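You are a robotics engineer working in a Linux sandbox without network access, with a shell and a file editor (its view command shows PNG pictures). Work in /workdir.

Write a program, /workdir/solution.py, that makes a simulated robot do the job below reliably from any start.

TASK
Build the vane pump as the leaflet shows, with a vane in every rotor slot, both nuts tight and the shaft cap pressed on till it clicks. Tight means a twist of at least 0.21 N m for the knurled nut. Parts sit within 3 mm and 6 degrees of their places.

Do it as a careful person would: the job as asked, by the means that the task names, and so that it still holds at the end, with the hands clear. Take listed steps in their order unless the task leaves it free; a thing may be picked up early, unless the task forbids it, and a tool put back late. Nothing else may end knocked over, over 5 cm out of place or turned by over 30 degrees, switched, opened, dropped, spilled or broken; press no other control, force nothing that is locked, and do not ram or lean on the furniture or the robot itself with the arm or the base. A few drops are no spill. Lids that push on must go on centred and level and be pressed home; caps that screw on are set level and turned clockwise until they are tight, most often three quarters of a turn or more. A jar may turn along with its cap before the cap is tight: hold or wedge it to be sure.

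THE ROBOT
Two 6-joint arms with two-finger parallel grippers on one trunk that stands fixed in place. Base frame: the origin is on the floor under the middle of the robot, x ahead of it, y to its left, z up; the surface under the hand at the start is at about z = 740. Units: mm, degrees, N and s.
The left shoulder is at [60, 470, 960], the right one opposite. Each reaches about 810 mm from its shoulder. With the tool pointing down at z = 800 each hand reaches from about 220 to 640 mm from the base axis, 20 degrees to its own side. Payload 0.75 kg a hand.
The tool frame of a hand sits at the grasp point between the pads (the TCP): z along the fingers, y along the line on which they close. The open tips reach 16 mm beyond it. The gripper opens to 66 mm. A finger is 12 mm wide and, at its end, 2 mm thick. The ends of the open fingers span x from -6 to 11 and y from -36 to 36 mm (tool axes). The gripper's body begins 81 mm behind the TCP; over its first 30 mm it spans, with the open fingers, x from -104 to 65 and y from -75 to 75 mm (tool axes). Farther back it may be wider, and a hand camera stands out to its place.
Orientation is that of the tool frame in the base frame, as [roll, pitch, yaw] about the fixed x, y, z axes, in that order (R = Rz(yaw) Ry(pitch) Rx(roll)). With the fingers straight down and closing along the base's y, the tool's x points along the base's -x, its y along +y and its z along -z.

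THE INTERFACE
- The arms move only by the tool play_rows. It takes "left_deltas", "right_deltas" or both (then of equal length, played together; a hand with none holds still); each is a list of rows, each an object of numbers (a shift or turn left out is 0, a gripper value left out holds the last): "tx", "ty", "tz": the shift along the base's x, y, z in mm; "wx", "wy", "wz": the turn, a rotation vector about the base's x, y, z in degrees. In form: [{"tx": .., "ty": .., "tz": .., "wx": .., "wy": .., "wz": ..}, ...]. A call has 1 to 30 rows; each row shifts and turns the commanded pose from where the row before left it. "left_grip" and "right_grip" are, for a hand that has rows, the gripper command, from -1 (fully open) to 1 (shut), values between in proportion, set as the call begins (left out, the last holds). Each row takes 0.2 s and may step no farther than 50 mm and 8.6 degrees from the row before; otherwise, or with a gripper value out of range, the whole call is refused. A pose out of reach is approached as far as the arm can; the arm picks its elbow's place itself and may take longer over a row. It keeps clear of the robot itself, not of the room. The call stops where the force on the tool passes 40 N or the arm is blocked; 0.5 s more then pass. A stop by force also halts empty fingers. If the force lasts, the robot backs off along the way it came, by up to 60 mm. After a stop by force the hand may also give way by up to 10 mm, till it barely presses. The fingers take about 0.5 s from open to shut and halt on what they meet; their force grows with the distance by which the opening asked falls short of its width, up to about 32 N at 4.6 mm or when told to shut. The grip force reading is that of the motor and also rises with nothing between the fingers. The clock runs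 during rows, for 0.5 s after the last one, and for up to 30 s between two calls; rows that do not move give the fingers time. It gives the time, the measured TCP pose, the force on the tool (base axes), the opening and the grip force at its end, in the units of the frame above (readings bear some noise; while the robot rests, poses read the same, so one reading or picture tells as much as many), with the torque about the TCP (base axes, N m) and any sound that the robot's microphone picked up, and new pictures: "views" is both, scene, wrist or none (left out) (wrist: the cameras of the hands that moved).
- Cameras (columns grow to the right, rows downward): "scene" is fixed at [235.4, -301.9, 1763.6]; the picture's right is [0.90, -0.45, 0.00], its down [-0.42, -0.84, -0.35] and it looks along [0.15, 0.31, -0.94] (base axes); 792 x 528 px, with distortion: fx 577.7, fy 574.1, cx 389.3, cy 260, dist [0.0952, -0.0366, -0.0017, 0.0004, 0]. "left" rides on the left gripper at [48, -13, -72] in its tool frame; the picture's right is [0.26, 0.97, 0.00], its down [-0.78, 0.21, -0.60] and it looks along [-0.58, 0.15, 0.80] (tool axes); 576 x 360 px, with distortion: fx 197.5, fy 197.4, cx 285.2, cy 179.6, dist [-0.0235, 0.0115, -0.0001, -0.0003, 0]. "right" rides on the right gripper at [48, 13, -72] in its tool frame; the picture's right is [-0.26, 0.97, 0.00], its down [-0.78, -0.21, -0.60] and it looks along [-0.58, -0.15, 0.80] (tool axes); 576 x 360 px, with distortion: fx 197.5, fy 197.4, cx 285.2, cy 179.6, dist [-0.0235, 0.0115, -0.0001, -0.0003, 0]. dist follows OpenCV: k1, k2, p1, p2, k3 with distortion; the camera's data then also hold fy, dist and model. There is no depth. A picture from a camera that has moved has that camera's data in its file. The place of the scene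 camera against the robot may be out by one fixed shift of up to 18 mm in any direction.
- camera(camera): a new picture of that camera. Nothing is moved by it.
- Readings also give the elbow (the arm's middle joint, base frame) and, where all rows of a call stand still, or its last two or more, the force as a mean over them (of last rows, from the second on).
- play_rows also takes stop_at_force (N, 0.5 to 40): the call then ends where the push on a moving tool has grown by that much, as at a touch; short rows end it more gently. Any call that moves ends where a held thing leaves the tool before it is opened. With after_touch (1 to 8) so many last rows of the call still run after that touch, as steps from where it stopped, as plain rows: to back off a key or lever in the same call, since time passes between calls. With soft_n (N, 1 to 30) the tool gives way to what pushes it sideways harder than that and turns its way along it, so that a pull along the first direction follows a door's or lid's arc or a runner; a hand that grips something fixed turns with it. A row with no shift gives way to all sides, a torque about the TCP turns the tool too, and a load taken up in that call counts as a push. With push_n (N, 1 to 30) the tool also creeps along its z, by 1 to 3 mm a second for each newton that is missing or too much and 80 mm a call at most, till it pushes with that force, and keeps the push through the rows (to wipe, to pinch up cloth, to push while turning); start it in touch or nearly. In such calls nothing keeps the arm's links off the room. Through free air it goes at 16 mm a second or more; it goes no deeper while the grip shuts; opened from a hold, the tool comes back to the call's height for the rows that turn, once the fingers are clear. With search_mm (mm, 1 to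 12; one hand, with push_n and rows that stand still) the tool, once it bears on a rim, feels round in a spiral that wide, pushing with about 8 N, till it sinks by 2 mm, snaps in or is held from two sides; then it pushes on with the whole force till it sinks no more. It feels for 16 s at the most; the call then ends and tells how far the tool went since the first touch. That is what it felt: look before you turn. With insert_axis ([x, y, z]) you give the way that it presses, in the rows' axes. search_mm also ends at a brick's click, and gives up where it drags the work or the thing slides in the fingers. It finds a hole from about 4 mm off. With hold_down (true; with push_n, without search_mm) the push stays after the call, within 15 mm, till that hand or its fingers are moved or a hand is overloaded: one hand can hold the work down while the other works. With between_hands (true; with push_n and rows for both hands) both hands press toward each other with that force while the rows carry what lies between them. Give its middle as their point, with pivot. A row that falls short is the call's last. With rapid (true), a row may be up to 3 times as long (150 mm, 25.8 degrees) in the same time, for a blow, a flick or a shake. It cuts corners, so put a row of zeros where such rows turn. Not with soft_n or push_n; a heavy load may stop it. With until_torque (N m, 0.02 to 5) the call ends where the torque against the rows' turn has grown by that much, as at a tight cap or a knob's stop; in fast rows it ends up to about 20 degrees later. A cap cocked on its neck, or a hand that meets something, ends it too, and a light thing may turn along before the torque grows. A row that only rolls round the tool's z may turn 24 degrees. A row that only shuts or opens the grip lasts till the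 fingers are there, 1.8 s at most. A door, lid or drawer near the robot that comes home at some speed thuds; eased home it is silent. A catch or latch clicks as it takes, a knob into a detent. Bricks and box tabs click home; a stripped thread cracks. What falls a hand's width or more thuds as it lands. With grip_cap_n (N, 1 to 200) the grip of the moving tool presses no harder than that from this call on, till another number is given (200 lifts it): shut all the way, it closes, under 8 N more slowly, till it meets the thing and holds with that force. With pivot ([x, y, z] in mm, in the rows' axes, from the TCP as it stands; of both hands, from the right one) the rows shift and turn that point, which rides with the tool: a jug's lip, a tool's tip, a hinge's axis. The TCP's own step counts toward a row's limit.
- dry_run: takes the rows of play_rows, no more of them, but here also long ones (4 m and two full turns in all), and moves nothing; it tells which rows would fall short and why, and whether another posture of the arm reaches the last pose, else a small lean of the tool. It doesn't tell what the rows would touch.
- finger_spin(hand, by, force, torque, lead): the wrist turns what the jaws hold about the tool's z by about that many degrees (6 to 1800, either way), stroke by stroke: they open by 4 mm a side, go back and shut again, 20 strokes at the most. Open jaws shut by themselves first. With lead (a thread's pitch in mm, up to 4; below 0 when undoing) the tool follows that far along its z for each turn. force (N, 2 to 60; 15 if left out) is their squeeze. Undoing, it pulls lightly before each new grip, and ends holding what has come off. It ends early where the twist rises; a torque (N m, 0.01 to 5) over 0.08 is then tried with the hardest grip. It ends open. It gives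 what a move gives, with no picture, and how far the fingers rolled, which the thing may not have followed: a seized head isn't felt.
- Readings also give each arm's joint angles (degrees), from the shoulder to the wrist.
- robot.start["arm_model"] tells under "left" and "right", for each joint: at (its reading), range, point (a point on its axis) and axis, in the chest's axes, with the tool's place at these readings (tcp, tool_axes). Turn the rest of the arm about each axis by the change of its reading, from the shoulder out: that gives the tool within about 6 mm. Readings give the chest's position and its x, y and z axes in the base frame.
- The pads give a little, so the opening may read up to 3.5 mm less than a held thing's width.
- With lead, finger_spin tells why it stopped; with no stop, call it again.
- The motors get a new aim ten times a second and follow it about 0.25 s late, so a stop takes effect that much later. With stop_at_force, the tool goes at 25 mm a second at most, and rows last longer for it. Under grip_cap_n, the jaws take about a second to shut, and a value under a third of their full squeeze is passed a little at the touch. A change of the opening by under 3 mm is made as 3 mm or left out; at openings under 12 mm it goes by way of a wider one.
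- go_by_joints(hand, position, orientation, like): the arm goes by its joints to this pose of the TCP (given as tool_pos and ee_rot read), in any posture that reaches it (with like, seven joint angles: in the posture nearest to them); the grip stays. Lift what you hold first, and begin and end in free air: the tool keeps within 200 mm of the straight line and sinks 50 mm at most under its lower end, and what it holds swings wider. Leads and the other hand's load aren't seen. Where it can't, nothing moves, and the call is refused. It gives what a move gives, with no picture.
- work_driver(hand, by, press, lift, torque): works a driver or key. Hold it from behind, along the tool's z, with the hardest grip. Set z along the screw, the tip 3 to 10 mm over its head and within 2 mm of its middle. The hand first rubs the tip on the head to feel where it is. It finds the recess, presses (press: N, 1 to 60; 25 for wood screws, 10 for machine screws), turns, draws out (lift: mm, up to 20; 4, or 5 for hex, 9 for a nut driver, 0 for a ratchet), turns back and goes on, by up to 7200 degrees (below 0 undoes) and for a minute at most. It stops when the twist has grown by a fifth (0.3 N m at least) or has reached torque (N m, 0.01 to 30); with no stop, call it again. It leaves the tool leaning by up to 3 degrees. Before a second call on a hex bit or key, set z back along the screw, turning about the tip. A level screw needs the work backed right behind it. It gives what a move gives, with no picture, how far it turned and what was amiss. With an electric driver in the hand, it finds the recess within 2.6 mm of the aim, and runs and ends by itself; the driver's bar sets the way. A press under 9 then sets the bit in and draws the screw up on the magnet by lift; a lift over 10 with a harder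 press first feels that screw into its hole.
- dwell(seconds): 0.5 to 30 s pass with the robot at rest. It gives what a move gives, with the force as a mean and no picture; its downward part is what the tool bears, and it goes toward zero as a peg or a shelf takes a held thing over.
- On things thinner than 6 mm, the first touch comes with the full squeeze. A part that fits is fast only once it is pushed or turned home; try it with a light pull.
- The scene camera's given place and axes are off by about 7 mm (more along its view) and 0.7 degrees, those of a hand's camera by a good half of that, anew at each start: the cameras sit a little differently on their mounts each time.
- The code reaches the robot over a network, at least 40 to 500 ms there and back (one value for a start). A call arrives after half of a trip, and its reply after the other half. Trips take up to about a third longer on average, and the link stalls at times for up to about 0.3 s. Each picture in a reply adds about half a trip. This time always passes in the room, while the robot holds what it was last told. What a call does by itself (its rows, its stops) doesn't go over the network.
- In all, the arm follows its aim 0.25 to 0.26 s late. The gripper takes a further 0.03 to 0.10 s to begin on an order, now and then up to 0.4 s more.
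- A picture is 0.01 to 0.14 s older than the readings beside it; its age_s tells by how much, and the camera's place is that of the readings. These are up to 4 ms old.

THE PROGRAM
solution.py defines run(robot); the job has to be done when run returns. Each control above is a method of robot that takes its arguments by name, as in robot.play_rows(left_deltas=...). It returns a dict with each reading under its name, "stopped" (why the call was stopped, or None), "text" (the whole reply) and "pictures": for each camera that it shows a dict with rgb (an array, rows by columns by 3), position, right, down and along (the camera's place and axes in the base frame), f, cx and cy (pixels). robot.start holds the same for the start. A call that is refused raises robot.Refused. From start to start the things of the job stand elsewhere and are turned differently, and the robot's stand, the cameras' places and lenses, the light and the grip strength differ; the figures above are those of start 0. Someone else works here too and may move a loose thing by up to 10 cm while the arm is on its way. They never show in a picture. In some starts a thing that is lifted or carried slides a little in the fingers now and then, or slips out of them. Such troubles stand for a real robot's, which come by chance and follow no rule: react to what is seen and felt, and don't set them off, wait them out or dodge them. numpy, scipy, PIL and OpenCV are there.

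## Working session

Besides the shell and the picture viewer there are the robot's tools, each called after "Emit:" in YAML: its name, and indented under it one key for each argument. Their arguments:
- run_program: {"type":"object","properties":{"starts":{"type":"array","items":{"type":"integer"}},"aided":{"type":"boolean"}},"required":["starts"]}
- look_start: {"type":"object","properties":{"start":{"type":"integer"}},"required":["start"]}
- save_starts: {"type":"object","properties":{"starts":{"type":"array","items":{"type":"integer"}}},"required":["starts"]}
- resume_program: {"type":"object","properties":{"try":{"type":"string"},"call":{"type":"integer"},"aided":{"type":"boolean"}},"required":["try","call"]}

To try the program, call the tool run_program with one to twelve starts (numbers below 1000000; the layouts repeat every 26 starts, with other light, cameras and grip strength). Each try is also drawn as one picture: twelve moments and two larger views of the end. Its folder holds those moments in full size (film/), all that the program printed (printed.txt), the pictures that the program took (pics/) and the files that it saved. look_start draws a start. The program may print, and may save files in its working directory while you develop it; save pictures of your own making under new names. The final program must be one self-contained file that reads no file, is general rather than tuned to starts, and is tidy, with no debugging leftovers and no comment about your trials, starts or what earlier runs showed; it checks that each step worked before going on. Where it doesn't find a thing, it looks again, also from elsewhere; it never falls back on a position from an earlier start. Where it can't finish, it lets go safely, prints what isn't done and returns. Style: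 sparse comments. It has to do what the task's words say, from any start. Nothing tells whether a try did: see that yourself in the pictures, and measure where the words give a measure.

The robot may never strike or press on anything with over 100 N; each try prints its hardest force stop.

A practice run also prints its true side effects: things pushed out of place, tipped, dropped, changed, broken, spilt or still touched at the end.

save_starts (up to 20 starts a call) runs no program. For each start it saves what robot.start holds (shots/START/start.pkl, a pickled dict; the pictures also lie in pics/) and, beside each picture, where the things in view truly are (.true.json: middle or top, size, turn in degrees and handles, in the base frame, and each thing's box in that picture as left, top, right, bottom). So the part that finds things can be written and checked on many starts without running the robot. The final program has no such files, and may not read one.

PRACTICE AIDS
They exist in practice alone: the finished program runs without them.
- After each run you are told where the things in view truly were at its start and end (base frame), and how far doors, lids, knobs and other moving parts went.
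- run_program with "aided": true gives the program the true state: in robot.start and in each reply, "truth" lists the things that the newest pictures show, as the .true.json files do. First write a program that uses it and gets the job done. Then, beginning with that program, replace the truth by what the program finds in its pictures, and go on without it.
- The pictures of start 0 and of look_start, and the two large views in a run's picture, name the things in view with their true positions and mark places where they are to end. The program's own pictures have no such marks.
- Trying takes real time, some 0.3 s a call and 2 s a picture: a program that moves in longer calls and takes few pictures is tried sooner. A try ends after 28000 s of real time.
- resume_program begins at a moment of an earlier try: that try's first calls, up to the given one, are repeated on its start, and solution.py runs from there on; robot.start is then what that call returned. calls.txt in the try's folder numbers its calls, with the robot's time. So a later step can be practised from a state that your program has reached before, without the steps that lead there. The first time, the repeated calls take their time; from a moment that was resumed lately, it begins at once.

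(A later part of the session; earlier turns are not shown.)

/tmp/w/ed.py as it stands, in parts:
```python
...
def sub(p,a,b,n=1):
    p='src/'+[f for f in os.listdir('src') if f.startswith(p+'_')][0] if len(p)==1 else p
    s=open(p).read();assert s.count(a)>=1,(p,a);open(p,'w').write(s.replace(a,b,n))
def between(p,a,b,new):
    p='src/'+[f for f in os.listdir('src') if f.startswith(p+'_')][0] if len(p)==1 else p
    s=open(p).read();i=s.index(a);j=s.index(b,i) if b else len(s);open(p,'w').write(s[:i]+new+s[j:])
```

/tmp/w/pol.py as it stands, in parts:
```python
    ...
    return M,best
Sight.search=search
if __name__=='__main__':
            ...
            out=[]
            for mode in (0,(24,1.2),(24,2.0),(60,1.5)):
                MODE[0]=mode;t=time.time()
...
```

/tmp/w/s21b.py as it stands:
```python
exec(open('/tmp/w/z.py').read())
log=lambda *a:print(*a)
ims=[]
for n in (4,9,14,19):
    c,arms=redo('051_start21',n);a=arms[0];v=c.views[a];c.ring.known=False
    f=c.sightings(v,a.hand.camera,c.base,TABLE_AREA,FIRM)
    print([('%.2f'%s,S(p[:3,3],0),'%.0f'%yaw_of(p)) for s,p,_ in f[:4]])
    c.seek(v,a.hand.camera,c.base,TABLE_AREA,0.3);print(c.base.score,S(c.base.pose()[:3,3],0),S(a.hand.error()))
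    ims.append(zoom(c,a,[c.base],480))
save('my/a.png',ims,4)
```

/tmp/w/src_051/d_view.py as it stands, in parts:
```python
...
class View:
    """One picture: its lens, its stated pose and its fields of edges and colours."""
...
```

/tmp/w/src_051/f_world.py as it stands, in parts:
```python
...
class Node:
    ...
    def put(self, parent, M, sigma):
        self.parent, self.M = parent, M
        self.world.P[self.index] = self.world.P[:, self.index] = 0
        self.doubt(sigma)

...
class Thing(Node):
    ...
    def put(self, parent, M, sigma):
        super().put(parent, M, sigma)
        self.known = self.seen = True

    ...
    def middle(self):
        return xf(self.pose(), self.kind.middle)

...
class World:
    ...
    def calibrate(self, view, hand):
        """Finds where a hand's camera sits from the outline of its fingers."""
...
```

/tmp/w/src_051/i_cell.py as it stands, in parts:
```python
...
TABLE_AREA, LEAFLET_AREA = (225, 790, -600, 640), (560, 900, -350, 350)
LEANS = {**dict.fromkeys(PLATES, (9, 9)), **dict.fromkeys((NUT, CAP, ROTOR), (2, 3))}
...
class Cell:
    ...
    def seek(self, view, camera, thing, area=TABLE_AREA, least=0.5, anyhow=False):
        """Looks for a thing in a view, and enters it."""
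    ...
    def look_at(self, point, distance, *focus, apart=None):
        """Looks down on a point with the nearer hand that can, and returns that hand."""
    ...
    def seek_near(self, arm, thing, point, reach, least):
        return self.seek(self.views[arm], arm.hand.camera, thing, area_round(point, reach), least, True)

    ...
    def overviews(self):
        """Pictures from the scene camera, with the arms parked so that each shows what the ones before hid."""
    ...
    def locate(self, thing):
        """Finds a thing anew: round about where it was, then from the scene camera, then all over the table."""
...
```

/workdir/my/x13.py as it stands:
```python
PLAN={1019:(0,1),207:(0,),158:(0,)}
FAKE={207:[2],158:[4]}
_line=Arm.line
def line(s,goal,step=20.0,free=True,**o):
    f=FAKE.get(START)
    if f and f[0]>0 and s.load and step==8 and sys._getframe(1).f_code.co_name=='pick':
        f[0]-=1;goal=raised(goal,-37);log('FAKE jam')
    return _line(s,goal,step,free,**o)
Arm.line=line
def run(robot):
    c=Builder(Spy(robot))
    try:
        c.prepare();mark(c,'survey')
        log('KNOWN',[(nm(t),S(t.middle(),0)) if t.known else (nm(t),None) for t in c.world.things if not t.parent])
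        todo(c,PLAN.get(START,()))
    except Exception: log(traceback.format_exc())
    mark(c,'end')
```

```bash
cd /workdir; export OMP_NUM_THREADS=1; cat >> /tmp/w/e1.py <<'E'
between('i','    def survey(self):','        for plate in (self.cover','''    def oversee(self, things):
        """Enters what the scene camera shows of some things."""
        for view in self.overviews():
            for thing in things:
                if not thing.known:
                    area = LEAFLET_AREA if thing is self.leaflet else TABLE_AREA
                    self.seek(view, self.world.scene, thing, area, 0.55 if thing.kind in LEANS else 0.4)
            if all(thing.known for thing in things):
                return

    def survey(self):
        self.world.scene.put(None, View(self.robot.start['pictures']['scene']).pose, (16, 16, 20, 0.7, 0.7, 0.7))
        for arm in self.arms.values():
            self.calibrate(arm)
        holders, loose = (self.tray, self.base, self.board), (self.cover, self.ring, self.cap, *self.nuts)
        self.oversee((self.leaflet, *holders))
        for thing in holders[::-1]:
            if thing.known:
                self.look_at(thing.middle(), 230, thing)
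            if not thing.known or thing.score < 0.4:
                self.locate(thing)
        self.oversee(loose)
''')
sub('i','''if self.seek_near(arm, t, point, 160, 0.5)]:''','''if self.seek_near(arm, t, point, 160, 0.5 if t.kind.holds else 0.42)]:''')
E
python /tmp/w/e1.py; cat my/build.sh; my/build.sh my/x13.py; cat my/dev.py | head -20; python /tmp/w/s21b.py; sed -i 's/^Sight.search=search$//; s/for mode in (0,(24,1.2),(24,2.0),(60,1.5)):/for mode in (0,):/' /tmp/w/pol.py; python /tmp/w/pol.py | awk '{printf "%s | ", $0; if (NR%3==0) print ""}'
```

```text
#!/bin/bash
# build.sh [experiment file]: dev build with hooks; no argument: the clean program
cd /workdir
if [ -z "$1" ]; then cat src/*.py | grep -v '^ *log(' > solution.py; else cat src/*.py my/hooks.py "$1" > solution.py; fi
python -c "import ast;ast.parse(open('/workdir/solution.py').read())"
import glob,pickle,json,sys,time,os
for _f in sorted(glob.glob('/workdir/src/*.py')): exec(compile(open(_f).read(),_f,'exec'))
exec(open('/workdir/my/tools.py').read())
[('0.52', '[531 -47 818]', '-92'), ('0.52', '[517 -54 832]', '-89'), ('0.51', '[528 -50 822]', '-90'), ('0.26', '[504 116 806]', '-94')]
0.5727483180373258 [526 -43 802] [0 1.6 0.9 3.4 -1.8 0.1]
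[('0.67', '[535 -48 810]', '-89'), ('0.66', '[535 -48 810]', '-89'), ('0.64', '[535 -47 811]', '-89'), ('0.39', '[535 -5 813]', '-89')]
0.7018678250107038 [525 -46 802] [-0.1 0.7 0.4 1.2 0.7 1]
[('0.56', '[534 -44 815]', '-90'), ('0.55', '[536 -42 812]', '-90'), ('0.54', '[534 -44 815]', '-90'), ('0.51', '[534 -44 815]', '-90')]
0.6178985760794704 [524 -45 802] [-0.1 0.7 0.5 1.5 0.6 0.8]
[('0.65', '[526 -57 806]', '-91'), ('0.63', '[526 -57 806]', '-91'), ('0.40', '[527 -14 808]', '-91'), ('0.39', '[527 -14 808]', '-91')]
0.7143697076227102 [528 -53 802] [-0.5 0.4 0.5 0.6 1.1 2.3]
start1016 1 board 0.78 [466 387 740] | start1016 2 body 0.77 [478 91 802] | start1016 10 tray 0.85 [575 -215 740] | 
start1016 26 body 0.69 [484 102 802] | start1019 1 board 0.78 [477 376 740] | start1019 2 body 0.71 [477 99 802] | 
start1019 3 tray 0.72 [452 -200 740] | start1019 6 body 0.54 [475 95 802] | start1021 1 board 0.79 [536 237 740] | 
start1021 2 body 0.75 [485 -48 802] | start1021 3 tray 0.87 [574 -254 740] | start1021 6 body 0.80 [478 -50 802] | 
start158 1 board 0.81 [474 389 740] | start158 5 body 0.79 [477 92 802] | start158 6 tray 0.79 [570 -198 740] | 
start158 9 body 0.66 [479 101 802] | start160 1 board 0.00 [524 232 740] | start160 3 board 0.74 [570 256 740] | 
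start160 4 body 0.77 [533 -63 802] | start160 5 tray 0.84 [561 -287 740] | start160 18 body 0.78 [517 -70 802] | 
start18 1 board 0.62 [374 192 740] | start18 2 body 0.72 [478 -42 802] | start18 3 tray 0.77 [529 -249 740] | 
start18 10 body 0.73 [474 -45 802] | start207 1 board 0.75 [514 232 740] | start207 2 body 0.79 [481 -58 802] | 
start207 3 tray 0.79 [538 -349 740] | start207 6 body 0.78 [475 -57 802] | start21 1 board 0.80 [456 246 740] | 
start221 1 board 0.70 [481 337 740] | start221 3 board 0.69 [487 333 740] | start221 4 body 0.73 [474 35 802] | 
start221 5 tray 0.75 [598 -226 740] | start221 18 body 0.62 [479 40 802] | start241 1 board 0.82 [530 237 740] | 
start241 2 body 0.68 [473 -52 802] | start241 3 tray 0.86 [567 -257 740] | start241 11 body 0.77 [474 -60 802] | 
start251 1 board 0.68 [451 255 740] | start251 2 body 0.72 [525 2 802] | start251 3 tray 0.72 [597 -206 740] | 
start251 6 body 0.70 [521 1 802] | start257 1 board 0.71 [554 271 740] | start257 2 body 0.68 [482 -4 802] | 
start257 3 tray 0.81 [427 -228 740] | start257 12 body 0.71 [477 -4 802] | 0 [0.73 0.33] | 
```

View /workdir/my/a.png

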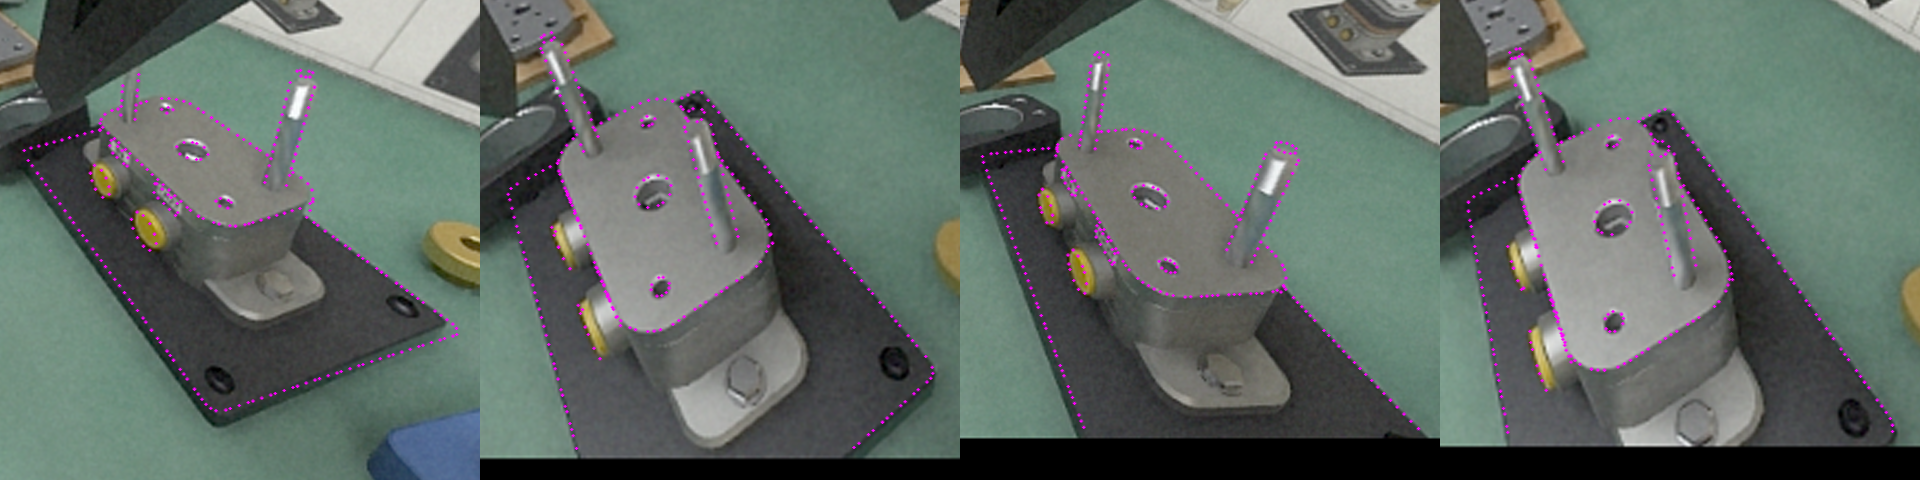

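```bash
cd /workdir; export OMP_NUM_THREADS=1; (sed -n 1,7p my/x4.py; cat my/x13.py) > my/x14.py; sed -i 's/^PLAN={1019.*/PLAN={1019:(0,1),207:(0,),158:(0,),21:(0,),160:(0,),221:(0,)}/' my/x14.py; head -12 my/x14.py; my/build.sh my/x14.py
```

```text
def todo(c,names=None,first=0):
    for i,(name,step,thing) in enumerate(c.steps()):
        if i>=first and (names is None or i in names):
            try: c.do(name,step,thing)
            except Exception:
                log('FAILED',name,traceback.format_exc());mark(c,'s%02d'%i);return
            mark(c,'s%02d'%i)
PLAN={1019:(0,1),207:(0,),158:(0,),21:(0,),160:(0,),221:(0,)}
FAKE={207:[2],158:[4]}
_line=Arm.line
def line(s,goal,step=20.0,free=True,**o):
    f=FAKE.get(START)
```

Emit:
run_program:
  starts: [21,158,160,221,241,1016,1019,207,18,251,257,1021]
  aided: true

```text
start 21: the program ran to its end; ended at 283 s after 141 calls; force stops 0; side effects: none; picture: runs/052_start21/film.png
truly, at the start (base frame, mm): bronze wear plate middle [413.0, 186.0, 762.0], turned -89.0 degrees; cam ring middle [483.0, 55.0, 758.0], turned -167.0 degrees; steel port plate middle [517.0, 187.0, 762.0], turned -89.0 degrees; pump cover middle [584.0, 329.0, 758.0], turned 96.0 degrees; dowel pin middle [613.0, -194.0, 778.0], turned -96.0 degrees; dowel pin middle [609.0, -234.0, 778.0], turned -96.0 degrees; pump shaft middle [604.0, -283.0, 791.0], turned -96.0 degrees; slotted rotor middle [591.0, -352.0, 777.0], turned -96.0 degrees; pump vane middle [532.0, -186.0, 770.0], turned -6.0 degrees; pump vane middle [528.0, -221.0, 770.0], turned -6.0 degrees; pump vane middle [525.0, -257.0, 770.0], turned -6.0 degrees; pump vane middle [521.0, -293.0, 770.0], turned -6.0 degrees; pump vane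 middle [517.0, -329.0, 770.0], turned -6.0 degrees; pump vane middle [514.0, -365.0, 770.0], turned -6.0 degrees; knurled nut middle [629.0, -121.0, 751.0], turned -155.0 degrees; knurled nut middle [395.0, -285.0, 751.0], turned -73.0 degrees
truly, at the end (base frame, mm): bronze wear plate middle [413.0, 186.0, 762.0], turned -89.0 degrees; cam ring middle [483.0, 55.0, 758.0], turned -167.0 degrees; steel port plate middle [517.0, 187.0, 762.0], turned -89.0 degrees; pump cover middle [584.0, 329.0, 758.0], turned 96.0 degrees; dowel pin middle [543.0, -15.0, 818.0], turned -53.0 degrees; dowel pin middle [609.0, -234.0, 778.0], turned -96.0 degrees; pump shaft middle [604.0, -283.0, 791.0], turned -96.0 degrees; slotted rotor middle [591.0, -352.0, 777.0], turned -96.0 degrees; pump vane middle [532.0, -186.0, 770.0], turned -6.0 degrees; pump vane middle [528.0, -221.0, 770.0], turned -6.0 degrees; pump vane middle [525.0, -257.0, 770.0], turned -6.0 degrees; pump vane middle [521.0, -293.0, 770.0], turned -6.0 degrees; pump vane middle [517.0, -329.0, 770.0], turned -6.0 degrees; pump vane middle [514.0, -365.0, 770.0], turned -6.0 degrees; knurled nut middle [629.0, -121.0, 751.0], turned -155.0 degrees; knurled nut middle [395.0, -285.0, 751.0], turned -73.0 degrees

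start 158: the program ran to its end; ended at 280 s after 156 calls; force stops 0; side effects: none; picture: runs/052_start158/film.png
truly, at the start (base frame, mm): bronze wear plate middle [429.0, 317.0, 762.0], turned -81.0 degrees; cam ring middle [564.0, 521.0, 759.0], turned 153.0 degrees; steel port plate middle [532.0, 334.0, 762.0], turned -81.0 degrees; pump cover middle [331.0, 256.0, 749.0], turned -138.0 degrees; dowel pin middle [645.0, -143.0, 778.0], turned -124.0 degrees; dowel pin middle [623.0, -176.0, 778.0], turned -124.0 degrees; pump shaft middle [595.0, -218.0, 791.0], turned -124.0 degrees; slotted rotor middle [551.0, -273.0, 777.0], turned -124.0 degrees; pump vane middle [577.0, -97.0, 770.0], turned -34.0 degrees; pump vane middle [557.0, -127.0, 770.0], turned -34.0 degrees; pump vane middle [537.0, -157.0, 770.0], turned -34.0 degrees; pump vane middle [517.0, -187.0, 770.0], turned -34.0 degrees; pump vane middle [497.0, -217.0, 770.0], turned -34.0 degrees; pump vane middle [477.0, -247.0, 770.0], turned -34.0 degrees; knurled nut middle [309.0, 3.0, 751.0], turned 109.0 degrees; knurled nut middle [273.0, 69.0, 751.0], turned 62.0 degrees
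truly, at the end (base frame, mm): bronze wear plate middle [429.0, 317.0, 762.0], turned -81.0 degrees; cam ring middle [564.0, 521.0, 759.0], turned 153.0 degrees; steel port plate middle [532.0, 334.0, 762.0], turned -81.0 degrees; pump cover middle [331.0, 256.0, 749.0], turned -138.0 degrees; dowel pin middle [493.0, 135.0, 818.0], turned -83.0 degrees; dowel pin middle [621.0, -177.0, 778.0], turned -123.0 degrees; pump shaft middle [594.0, -218.0, 791.0], turned -123.0 degrees; slotted rotor middle [550.0, -273.0, 777.0], turned -123.0 degrees; pump vane middle [575.0, -98.0, 770.0], turned -33.0 degrees; pump vane middle [555.0, -128.0, 770.0], turned -33.0 degrees; pump vane middle [535.0, -158.0, 770.0], turned -33.0 degrees; pump vane middle [515.0, -188.0, 770.0], turned -33.0 degrees; pump vane middle [495.0, -218.0, 770.0], turned -33.0 degrees; pump vane middle [476.0, -248.0, 770.0], turned -33.0 degrees; knurled nut middle [309.0, 3.0, 751.0], turned 109.0 degrees; knurled nut middle [273.0, 69.0, 751.0], turned 62.0 degrees

start 160: the program ran to its end; ended at 192 s after 109 calls; force stops 0; side effects: none; picture: runs/052_start160/film.png
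truly, at the start (base frame, mm): bronze wear plate middle [516.0, 200.0, 762.0], turned -97.0 degrees; cam ring middle [407.0, 115.0, 751.0], turned 24.0 degrees; steel port plate middle [620.0, 188.0, 762.0], turned -97.0 degrees; pump cover middle [658.0, 385.0, 758.0], turned -159.0 degrees; dowel pin middle [604.0, -185.0, 778.0], turned -89.0 degrees; dowel pin middle [605.0, -225.0, 778.0], turned -89.0 degrees; pump shaft middle [605.0, -275.0, 791.0], turned -89.0 degrees; slotted rotor middle [600.0, -345.0, 777.0], turned -89.0 degrees; pump vane middle [522.0, -186.0, 770.0], turned 1.0 degrees; pump vane middle [523.0, -222.0, 770.0], turned 1.0 degrees; pump vane middle [523.0, -258.0, 770.0], turned 1.0 degrees; pump vane middle [524.0, -294.0, 770.0], turned 1.0 degrees; pump vane middle [524.0, -330.0, 770.0], turned 1.0 degrees; pump vane middle [525.0, -366.0, 770.0], turned 1.0 degrees; knurled nut middle [385.0, -79.0, 751.0], turned -137.0 degrees; knurled nut middle [509.0, 69.0, 751.0], turned 136.0 degrees
truly, at the end (base frame, mm): bronze wear plate middle [516.0, 200.0, 762.0], turned -97.0 degrees; cam ring middle [407.0, 115.0, 751.0], turned 24.0 degrees; steel port plate middle [620.0, 188.0, 762.0], turned -97.0 degrees; pump cover middle [658.0, 385.0, 758.0], turned -159.0 degrees; dowel pin middle [543.0, -15.0, 818.0], turned -62.0 degrees; dowel pin middle [605.0, -225.0, 778.0], turned -89.0 degrees; pump shaft middle [605.0, -275.0, 791.0], turned -89.0 degrees; slotted rotor middle [600.0, -345.0, 777.0], turned -89.0 degrees; pump vane middle [522.0, -186.0, 770.0], turned 1.0 degrees; pump vane middle [523.0, -222.0, 770.0], turned 1.0 degrees; pump vane middle [523.0, -258.0, 770.0], turned 1.0 degrees; pump vane middle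 [524.0, -294.0, 770.0], turned 1.0 degrees; pump vane middle [524.0, -330.0, 770.0], turned 1.0 degrees; pump vane middle [525.0, -366.0, 770.0], turned 1.0 degrees; knurled nut middle [385.0, -79.0, 751.0], turned -137.0 degrees; knurled nut middle [509.0, 69.0, 751.0], turned 136.0 degrees

start 221: the program ran to its end; ended at 281 s after 131 calls; force stops 0; side effects: none; picture: runs/052_start221/film.png
truly, at the start (base frame, mm): bronze wear plate middle [450.0, 275.0, 762.0], turned -76.0 degrees; cam ring middle [566.0, 87.0, 758.0], turned 50.0 degrees; steel port plate middle [551.0, 300.0, 762.0], turned -76.0 degrees; pump cover middle [407.0, 453.0, 761.0], turned 21.0 degrees; dowel pin middle [647.0, -139.0, 778.0], turned -95.0 degrees; dowel pin middle [643.0, -179.0, 778.0], turned -95.0 degrees; pump shaft middle [638.0, -229.0, 791.0], turned -95.0 degrees; slotted rotor middle [626.0, -298.0, 777.0], turned -95.0 degrees; pump vane middle [565.0, -132.0, 770.0], turned -5.0 degrees; pump vane middle [562.0, -168.0, 770.0], turned -5.0 degrees; pump vane middle [558.0, -203.0, 770.0], turned -5.0 degrees; pump vane middle [555.0, -239.0, 770.0], turned -5.0 degrees; pump vane middle [552.0, -275.0, 770.0], turned -5.0 degrees; pump vane middle [548.0, -311.0, 770.0], turned -5.0 degrees; knurled nut middle [491.0, -51.0, 752.0], turned 120.0 degrees; knurled nut middle [377.0, -294.0, 751.0], turned 90.0 degrees
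truly, at the end (base frame, mm): bronze wear plate middle [450.0, 275.0, 762.0], turned -76.0 degrees; cam ring middle [566.0, 87.0, 758.0], turned 50.0 degrees; steel port plate middle [551.0, 300.0, 762.0], turned -76.0 degrees; pump cover middle [407.0, 453.0, 761.0], turned 21.0 degrees; dowel pin middle [493.0, 85.0, 818.0], turned -76.0 degrees; dowel pin middle [643.0, -179.0, 778.0], turned -95.0 degrees; pump shaft middle [638.0, -229.0, 791.0], turned -95.0 degrees; slotted rotor middle [626.0, -298.0, 777.0], turned -95.0 degrees; pump vane middle [565.0, -132.0, 770.0], turned -5.0 degrees; pump vane middle [562.0, -168.0, 770.0], turned -5.0 degrees; pump vane middle [558.0, -203.0, 770.0], turned -5.0 degrees; pump vane middle [555.0, -239.0, 770.0], turned -5.0 degrees; pump vane middle [552.0, -275.0, 770.0], turned -5.0 degrees; pump vane middle [548.0, -311.0, 770.0], turned -5.0 degrees; knurled nut middle [491.0, -51.0, 752.0], turned 120.0 degrees; knurled nut middle [377.0, -294.0, 751.0], turned 90.0 degrees

start 241: the program ran to its end; ended at 64 s after 31 calls; force stops 0; side effects: none; picture: runs/052_start241/film.png
truly, at the start (base frame, mm): bronze wear plate middle [511.0, 165.0, 762.0], turned -66.0 degrees; cam ring middle [397.0, 318.0, 760.0], turned -135.0 degrees; steel port plate middle [606.0, 208.0, 762.0], turned -66.0 degrees; pump cover middle [334.0, 138.0, 749.0], turned 91.0 degrees; dowel pin middle [635.0, -181.0, 778.0], turned -102.0 degrees; dowel pin middle [627.0, -220.0, 778.0], turned -102.0 degrees; pump shaft middle [617.0, -269.0, 791.0], turned -102.0 degrees; slotted rotor middle [597.0, -337.0, 777.0], turned -102.0 degrees; pump vane middle [555.0, -165.0, 770.0], turned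 -12.0 degrees; pump vane middle [548.0, -200.0, 770.0], turned -12.0 degrees; pump vane middle [540.0, -235.0, 770.0], turned -12.0 degrees; pump vane middle [533.0, -271.0, 770.0], turned -12.0 degrees; pump vane middle [526.0, -306.0, 770.0], turned -12.0 degrees; pump vane middle [519.0, -341.0, 770.0], turned -12.0 degrees; knurled nut middle [306.0, -218.0, 751.0], turned 46.0 degrees; knurled nut middle [298.0, -382.0, 751.0], turned 74.0 degrees
truly, at the end (base frame, mm): bronze wear plate middle [511.0, 165.0, 762.0], turned -66.0 degrees; cam ring middle [397.0, 318.0, 760.0], turned -135.0 degrees; steel port plate middle [606.0, 208.0, 762.0], turned -66.0 degrees; pump cover middle [334.0, 138.0, 749.0], turned 91.0 degrees; dowel pin middle [635.0, -181.0, 778.0], turned -102.0 degrees; dowel pin middle [627.0, -220.0, 778.0], turned -102.0 degrees; pump shaft middle [617.0, -269.0, 791.0], turned -102.0 degrees; slotted rotor middle [597.0, -337.0, 777.0], turned -102.0 degrees; pump vane middle [555.0, -165.0, 770.0], turned -12.0 degrees; pump vane middle [548.0, -200.0, 770.0], turned -12.0 degrees; pump vane middle [540.0, -235.0, 770.0], turned -12.0 degrees; pump vane middle [533.0, -271.0, 770.0], turned -12.0 degrees; pump vane middle [526.0, -306.0, 770.0], turned -12.0 degrees; pump vane middle [519.0, -341.0, 770.0], turned -12.0 degrees; knurled nut middle [306.0, -218.0, 751.0], turned 46.0 degrees; knurled nut middle [298.0, -382.0, 751.0], turned 74.0 degrees

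start 1016: the program ran to its end; ended at 141 s after 81 calls; force stops 0; side effects: none; picture: runs/052_start1016/film.png
truly, at the start (base frame, mm): bronze wear plate middle [429.0, 317.0, 762.0], turned -81.0 degrees; cam ring middle [564.0, 521.0, 759.0], turned 153.0 degrees; steel port plate middle [532.0, 334.0, 762.0], turned -81.0 degrees; pump cover middle [331.0, 256.0, 749.0], turned -138.0 degrees; dowel pin middle [645.0, -143.0, 778.0], turned -124.0 degrees; dowel pin middle [623.0, -176.0, 778.0], turned -124.0 degrees; pump shaft middle [595.0, -218.0, 791.0], turned -124.0 degrees; slotted rotor middle [551.0, -273.0, 777.0], turned -124.0 degrees; pump vane middle [577.0, -97.0, 770.0], turned -34.0 degrees; pump vane middle [557.0, -127.0, 770.0], turned -34.0 degrees; pump vane middle [537.0, -157.0, 770.0], turned -34.0 degrees; pump vane middle [517.0, -187.0, 770.0], turned -34.0 degrees; pump vane middle [497.0, -217.0, 770.0], turned -34.0 degrees; pump vane middle [477.0, -247.0, 770.0], turned -34.0 degrees; knurled nut middle [309.0, 3.0, 751.0], turned 109.0 degrees; knurled nut middle [273.0, 69.0, 751.0], turned 62.0 degrees
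truly, at the end (base frame, mm): bronze wear plate middle [429.0, 317.0, 762.0], turned -81.0 degrees; cam ring middle [564.0, 521.0, 759.0], turned 153.0 degrees; steel port plate middle [532.0, 334.0, 762.0], turned -81.0 degrees; pump cover middle [331.0, 256.0, 749.0], turned -138.0 degrees; dowel pin middle [645.0, -143.0, 778.0], turned -124.0 degrees; dowel pin middle [623.0, -176.0, 778.0], turned -124.0 degrees; pump shaft middle [595.0, -218.0, 791.0], turned -124.0 degrees; slotted rotor middle [551.0, -273.0, 777.0], turned -124.0 degrees; pump vane middle [577.0, -97.0, 770.0], turned -34.0 degrees; pump vane middle [557.0, -127.0, 770.0], turned -34.0 degrees; pump vane middle [537.0, -157.0, 770.0], turned -34.0 degrees; pump vane middle [517.0, -187.0, 770.0], turned -34.0 degrees; pump vane middle [497.0, -217.0, 770.0], turned -34.0 degrees; pump vane middle [477.0, -247.0, 770.0], turned -34.0 degrees; shaft cap middle [355.0, 161.0, 748.0], turned -154.0 degrees; ribbed board middle [470.0, 390.0, 749.0], turned -81.0 degrees

start 1019: the program ran to its end; ended at 226 s after 117 calls; force stops 0; side effects: none; picture: runs/052_start1019/film.png
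truly, at the start (base frame, mm): bronze wear plate middle [421.0, 325.0, 762.0], turned -95.0 degrees; cam ring middle [397.0, 488.0, 763.0], turned 173.0 degrees; steel port plate middle [524.0, 316.0, 762.0], turned -95.0 degrees; pump cover middle [574.0, 121.0, 756.0], turned -69.0 degrees; dowel pin middle [506.0, -119.0, 778.0], turned -97.0 degrees; dowel pin middle [502.0, -159.0, 778.0], turned -97.0 degrees; pump shaft middle [496.0, -208.0, 791.0], turned -97.0 degrees; slotted rotor middle [481.0, -277.0, 777.0], turned -97.0 degrees; pump vane middle [425.0, -109.0, 770.0], turned -7.0 degrees; pump vane middle [421.0, -145.0, 770.0], turned -7.0 degrees; pump vane middle [416.0, -181.0, 770.0], turned -7.0 degrees; pump vane middle [412.0, -217.0, 770.0], turned -7.0 degrees; pump vane middle [408.0, -252.0, 770.0], turned -7.0 degrees; pump vane middle [404.0, -288.0, 770.0], turned -7.0 degrees; knurled nut middle [487.0, 204.0, 752.0], turned -169.0 degrees; knurled nut middle [348.0, 55.0, 751.0], turned -9.0 degrees
truly, at the end (base frame, mm): bronze wear plate middle [421.0, 325.0, 762.0], turned -95.0 degrees; cam ring middle [397.0, 488.0, 763.0], turned 173.0 degrees; steel port plate middle [524.0, 316.0, 762.0], turned -95.0 degrees; pump cover middle [574.0, 121.0, 756.0], turned -69.0 degrees; dowel pin middle [493.0, 135.0, 818.0], turned -132.0 degrees; dowel pin middle [467.0, 65.0, 818.0], turned -49.0 degrees; pump shaft middle [496.0, -208.0, 791.0], turned -97.0 degrees; slotted rotor middle [481.0, -277.0, 777.0], turned -97.0 degrees; pump vane middle [425.0, -109.0, 770.0], turned -7.0 degrees; pump vane middle [421.0, -145.0, 770.0], turned -7.0 degrees; pump vane middle [416.0, -181.0, 770.0], turned -7.0 degrees; pump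 vane middle [412.0, -217.0, 770.0], turned -7.0 degrees; pump vane middle [408.0, -252.0, 770.0], turned -7.0 degrees; pump vane middle [404.0, -288.0, 770.0], turned -7.0 degrees; knurled nut middle [487.0, 204.0, 752.0], turned -169.0 degrees; knurled nut middle [348.0, 55.0, 751.0], turned -9.0 degrees

start 207: the program ran to its end; ended at 234 s after 117 calls; force stops 0; side effects: none; picture: runs/052_start207/film.png
truly, at the start (base frame, mm): bronze wear plate middle [492.0, 170.0, 762.0], turned -71.0 degrees; cam ring middle [402.0, 179.0, 756.0], turned -65.0 degrees; steel port plate middle [590.0, 204.0, 762.0], turned -71.0 degrees; pump cover middle [567.0, 424.0, 755.0], turned -141.0 degrees; dowel pin middle [573.0, -254.0, 778.0], turned -85.0 degrees; dowel pin middle [577.0, -294.0, 778.0], turned -85.0 degrees; pump shaft middle [581.0, -344.0, 791.0], turned -85.0 degrees; slotted rotor middle [580.0, -414.0, 777.0], turned -85.0 degrees; pump vane middle [492.0, -261.0, 770.0], turned 5.0 degrees; pump vane middle [495.0, -296.0, 770.0], turned 5.0 degrees; pump vane middle [497.0, -332.0, 770.0], turned 5.0 degrees; pump vane middle [500.0, -368.0, 770.0], turned 5.0 degrees; pump vane middle [503.0, -404.0, 770.0], turned 5.0 degrees; pump vane middle [506.0, -440.0, 770.0], turned 5.0 degrees; knurled nut middle [274.0, -266.0, 751.0], turned 18.0 degrees; knurled nut middle [301.0, -390.0, 751.0], turned -153.0 degrees
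truly, at the end (base frame, mm): bronze wear plate middle [492.0, 170.0, 762.0], turned -71.0 degrees; cam ring middle [402.0, 179.0, 756.0], turned -65.0 degrees; steel port plate middle [590.0, 204.0, 762.0], turned -71.0 degrees; pump cover middle [567.0, 424.0, 755.0], turned -141.0 degrees; dowel pin middle [493.0, -15.0, 818.0], turned -37.0 degrees; dowel pin middle [577.0, -294.0, 778.0], turned -85.0 degrees; pump shaft middle [581.0, -344.0, 791.0], turned -85.0 degrees; slotted rotor middle [580.0, -414.0, 777.0], turned -85.0 degrees; pump vane middle [492.0, -261.0, 770.0], turned 5.0 degrees; pump vane middle [495.0, -296.0, 770.0], turned 5.0 degrees; pump vane middle [497.0, -332.0, 770.0], turned 5.0 degrees; pump vane middle [500.0, -368.0, 770.0], turned 5.0 degrees; pump vane middle [503.0, -404.0, 770.0], turned 5.0 degrees; pump vane middle [506.0, -440.0, 770.0], turned 5.0 degrees; knurled nut middle [274.0, -266.0, 751.0], turned 18.0 degrees; knurled nut middle [301.0, -390.0, 751.0], turned -153.0 degrees

start 18: the program ran to its end; ended at 94 s after 48 calls; force stops 0; side effects: none; picture: runs/052_start18/film.png
truly, at the start (base frame, mm): bronze wear plate middle [325.0, 133.0, 762.0], turned -99.0 degrees; cam ring middle [310.0, 348.0, 757.0], turned -120.0 degrees; steel port plate middle [427.0, 116.0, 762.0], turned -99.0 degrees; pump cover middle [446.0, 289.0, 764.0], turned -144.0 degrees; dowel pin middle [534.0, -162.0, 778.0], turned -69.0 degrees; dowel pin middle [548.0, -200.0, 778.0], turned -69.0 degrees; pump shaft middle [566.0, -246.0, 791.0], turned -69.0 degrees; slotted rotor middle [586.0, -314.0, 777.0], turned -69.0 degrees; pump vane middle [457.0, -192.0, 770.0], turned 21.0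 degrees; pump vane middle [470.0, -226.0, 770.0], turned 21.0 degrees; pump vane middle [483.0, -259.0, 770.0], turned 21.0 degrees; pump vane middle [496.0, -293.0, 770.0], turned 21.0 degrees; pump vane middle [509.0, -326.0, 770.0], turned 21.0 degrees; pump vane middle [522.0, -360.0, 770.0], turned 21.0 degrees; knurled nut middle [345.0, -49.0, 751.0], turned 97.0 degrees; knurled nut middle [407.0, -457.0, 751.0], turned -166.0 degrees
truly, at the end (base frame, mm): bronze wear plate middle [325.0, 133.0, 762.0], turned -99.0 degrees; cam ring middle [310.0, 348.0, 757.0], turned -120.0 degrees; steel port plate middle [427.0, 116.0, 762.0], turned -99.0 degrees; pump cover middle [446.0, 289.0, 764.0], turned -144.0 degrees; dowel pin middle [534.0, -162.0, 778.0], turned -69.0 degrees; dowel pin middle [548.0, -200.0, 778.0], turned -69.0 degrees; pump shaft middle [566.0, -246.0, 791.0], turned -69.0 degrees; slotted rotor middle [586.0, -314.0, 777.0], turned -69.0 degrees; pump vane middle [457.0, -192.0, 770.0], turned 21.0 degrees; pump vane middle [470.0, -226.0, 770.0], turned 21.0 degrees; pump vane middle [483.0, -259.0, 770.0], turned 21.0 degrees; pump vane middle [496.0, -293.0, 770.0], turned 21.0 degrees; pump vane middle [509.0, -326.0, 770.0], turned 21.0 degrees; pump vane middle [522.0, -360.0, 770.0], turned 21.0 degrees; knurled nut middle [345.0, -49.0, 751.0], turned 97.0 degrees; knurled nut middle [407.0, -457.0, 751.0], turned -166.0 degrees

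start 251: the program ran to its end; ended at 140 s after 67 calls; force stops 0; side effects: none; picture: runs/052_start251/film.png
truly, at the start (base frame, mm): bronze wear plate middle [415.0, 189.0, 762.0], turned -84.0 degrees; cam ring middle [430.0, 48.0, 757.0], turned -46.0 degrees; steel port plate middle [519.0, 201.0, 762.0], turned -84.0 degrees; pump cover middle [504.0, 377.0, 763.0], turned -31.0 degrees; dowel pin middle [678.0, -151.0, 778.0], turned -116.0 degrees; dowel pin middle [661.0, -187.0, 778.0], turned -116.0 degrees; pump shaft middle [639.0, -232.0, 791.0], turned -116.0 degrees; slotted rotor middle [603.0, -292.0, 777.0], turned -116.0 degrees; pump vane middle [605.0, -115.0, 770.0], turned -26.0 degrees; pump vane middle [589.0, -148.0, 770.0], turned -26.0 degrees; pump vane middle [573.0, -180.0, 770.0], turned -26.0 degrees; pump vane middle [557.0, -212.0, 770.0], turned -26.0 degrees; pump vane middle [542.0, -245.0, 770.0], turned -26.0 degrees; pump vane middle [526.0, -277.0, 770.0], turned -26.0 degrees; knurled nut middle [368.0, -180.0, 751.0], turned 18.0 degrees; knurled nut middle [312.0, -314.0, 751.0], turned 110.0 degrees
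truly, at the end (base frame, mm): bronze wear plate middle [415.0, 189.0, 762.0], turned -84.0 degrees; cam ring middle [430.0, 48.0, 757.0], turned -46.0 degrees; steel port plate middle [519.0, 201.0, 762.0], turned -84.0 degrees; pump cover middle [504.0, 377.0, 763.0], turned -31.0 degrees; dowel pin middle [678.0, -151.0, 778.0], turned -116.0 degrees; dowel pin middle [661.0, -187.0, 778.0], turned -116.0 degrees; pump shaft middle [639.0, -232.0, 791.0], turned -116.0 degrees; slotted rotor middle [603.0, -292.0, 777.0], turned -116.0 degrees; pump vane middle [605.0, -115.0, 770.0], turned -26.0 degrees; pump vane middle [589.0, -148.0, 770.0], turned -26.0 degrees; pump vane middle [573.0, -180.0, 770.0], turned -26.0 degrees; pump vane middle [557.0, -212.0, 770.0], turned -26.0 degrees; pump vane middle [542.0, -245.0, 770.0], turned -26.0 degrees; pump vane middle [526.0, -277.0, 770.0], turned -26.0 degrees; knurled nut middle [368.0, -180.0, 751.0], turned 18.0 degrees; knurled nut middle [312.0, -314.0, 751.0], turned 110.0 degrees

start 257: the program ran to its end; ended at 154 s after 68 calls; force stops 0; side effects: none; picture: runs/052_start257/film.png
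truly, at the start (base frame, mm): bronze wear plate middle [516.0, 231.0, 762.0], turned -88.0 degrees; cam ring middle [497.0, 427.0, 761.0], turned -78.0 degrees; steel port plate middle [619.0, 235.0, 762.0], turned -88.0 degrees; pump cover middle [342.0, 180.0, 749.0], turned 13.0 degrees; dowel pin middle [448.0, -132.0, 778.0], turned -80.0 degrees; dowel pin middle [455.0, -172.0, 778.0], turned -80.0 degrees; pump shaft middle [463.0, -221.0, 791.0], turned -80.0 degrees; slotted rotor middle [470.0, -291.0, 777.0], turned -80.0 degrees; pump vane middle [367.0, -146.0, 770.0], turned 10.0 degrees; pump vane middle [373.0, -182.0, 770.0], turned 10.0 degrees; pump vane middle [380.0, -217.0, 770.0], turned 10.0 degrees; pump vane middle [386.0, -253.0, 770.0], turned 10.0 degrees; pump vane middle [392.0, -288.0, 770.0], turned 10.0 degrees; pump vane middle [398.0, -324.0, 770.0], turned 10.0 degrees; knurled nut middle [615.0, -4.0, 751.0], turned -49.0 degrees; knurled nut middle [606.0, -98.0, 751.0], turned 114.0 degrees
truly, at the end (base frame, mm): bronze wear plate middle [516.0, 231.0, 762.0], turned -88.0 degrees; cam ring middle [497.0, 427.0, 761.0], turned -78.0 degrees; steel port plate middle [619.0, 235.0, 762.0], turned -88.0 degrees; pump cover middle [342.0, 180.0, 749.0], turned 13.0 degrees; dowel pin middle [448.0, -132.0, 778.0], turned -80.0 degrees; dowel pin middle [455.0, -172.0, 778.0], turned -80.0 degrees; pump shaft middle [463.0, -221.0, 791.0], turned -80.0 degrees; slotted rotor middle [470.0, -291.0, 777.0], turned -80.0 degrees; pump vane middle [367.0, -146.0, 770.0], turned 10.0 degrees; pump vane middle [373.0, -182.0, 770.0], turned 10.0 degrees; pump vane middle [380.0, -217.0, 770.0], turned 10.0 degrees; pump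 vane middle [386.0, -253.0, 770.0], turned 10.0 degrees; pump vane middle [392.0, -288.0, 770.0], turned 10.0 degrees; pump vane middle [398.0, -324.0, 770.0], turned 10.0 degrees; knurled nut middle [323.0, -1.0, 751.0], turned -118.0 degrees; knurled nut middle [606.0, -98.0, 751.0], turned 114.0 degrees

start 1021: the program ran to its end; ended at 73 s after 35 calls; force stops 0; side effects: none; picture: runs/052_start1021/film.png
truly, at the start (base frame, mm): bronze wear plate middle [511.0, 165.0, 762.0], turned -66.0 degrees; cam ring middle [397.0, 318.0, 760.0], turned -135.0 degrees; steel port plate middle [606.0, 208.0, 762.0], turned -66.0 degrees; pump cover middle [334.0, 138.0, 749.0], turned 91.0 degrees; dowel pin middle [635.0, -181.0, 778.0], turned -102.0 degrees; dowel pin middle [627.0, -220.0, 778.0], turned -102.0 degrees; pump shaft middle [617.0, -269.0, 791.0], turned -102.0 degrees; slotted rotor middle [597.0, -337.0, 777.0], turned -102.0 degrees; pump vane middle [555.0, -165.0, 770.0], turned -12.0 degrees; pump vane middle [548.0, -200.0, 770.0], turned -12.0 degrees; pump vane middle [540.0, -235.0, 770.0], turned -12.0 degrees; pump vane middle [533.0, -271.0, 770.0], turned -12.0 degrees; pump vane middle [526.0, -306.0, 770.0], turned -12.0 degrees; pump vane middle [519.0, -341.0, 770.0], turned -12.0 degrees; knurled nut middle [306.0, -218.0, 751.0], turned 46.0 degrees; knurled nut middle [298.0, -382.0, 751.0], turned 74.0 degrees
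truly, at the end (base frame, mm): bronze wear plate middle [511.0, 165.0, 762.0], turned -66.0 degrees; cam ring middle [397.0, 318.0, 760.0], turned -135.0 degrees; steel port plate middle [606.0, 208.0, 762.0], turned -66.0 degrees; pump cover middle [334.0, 138.0, 749.0], turned 91.0 degrees; dowel pin middle [635.0, -181.0, 778.0], turned -102.0 degrees; dowel pin middle [627.0, -220.0, 778.0], turned -102.0 degrees; pump shaft middle [617.0, -269.0, 791.0], turned -102.0 degrees; slotted rotor middle [597.0, -337.0, 777.0], turned -102.0 degrees; pump vane middle [555.0, -165.0, 770.0], turned -12.0 degrees; pump vane middle [548.0, -200.0, 770.0], turned -12.0 degrees; pump vane middle [540.0, -235.0, 770.0], turned -12.0 degrees; pump vane middle [533.0, -271.0, 770.0], turned -12.0 degrees; pump vane middle [526.0, -306.0, 770.0], turned -12.0 degrees; pump vane middle [519.0, -341.0, 770.0], turned -12.0 degrees; knurled nut middle [306.0, -218.0, 751.0], turned 46.0 degrees; knurled nut middle [298.0, -382.0, 751.0], turned 74.0 degrees
```

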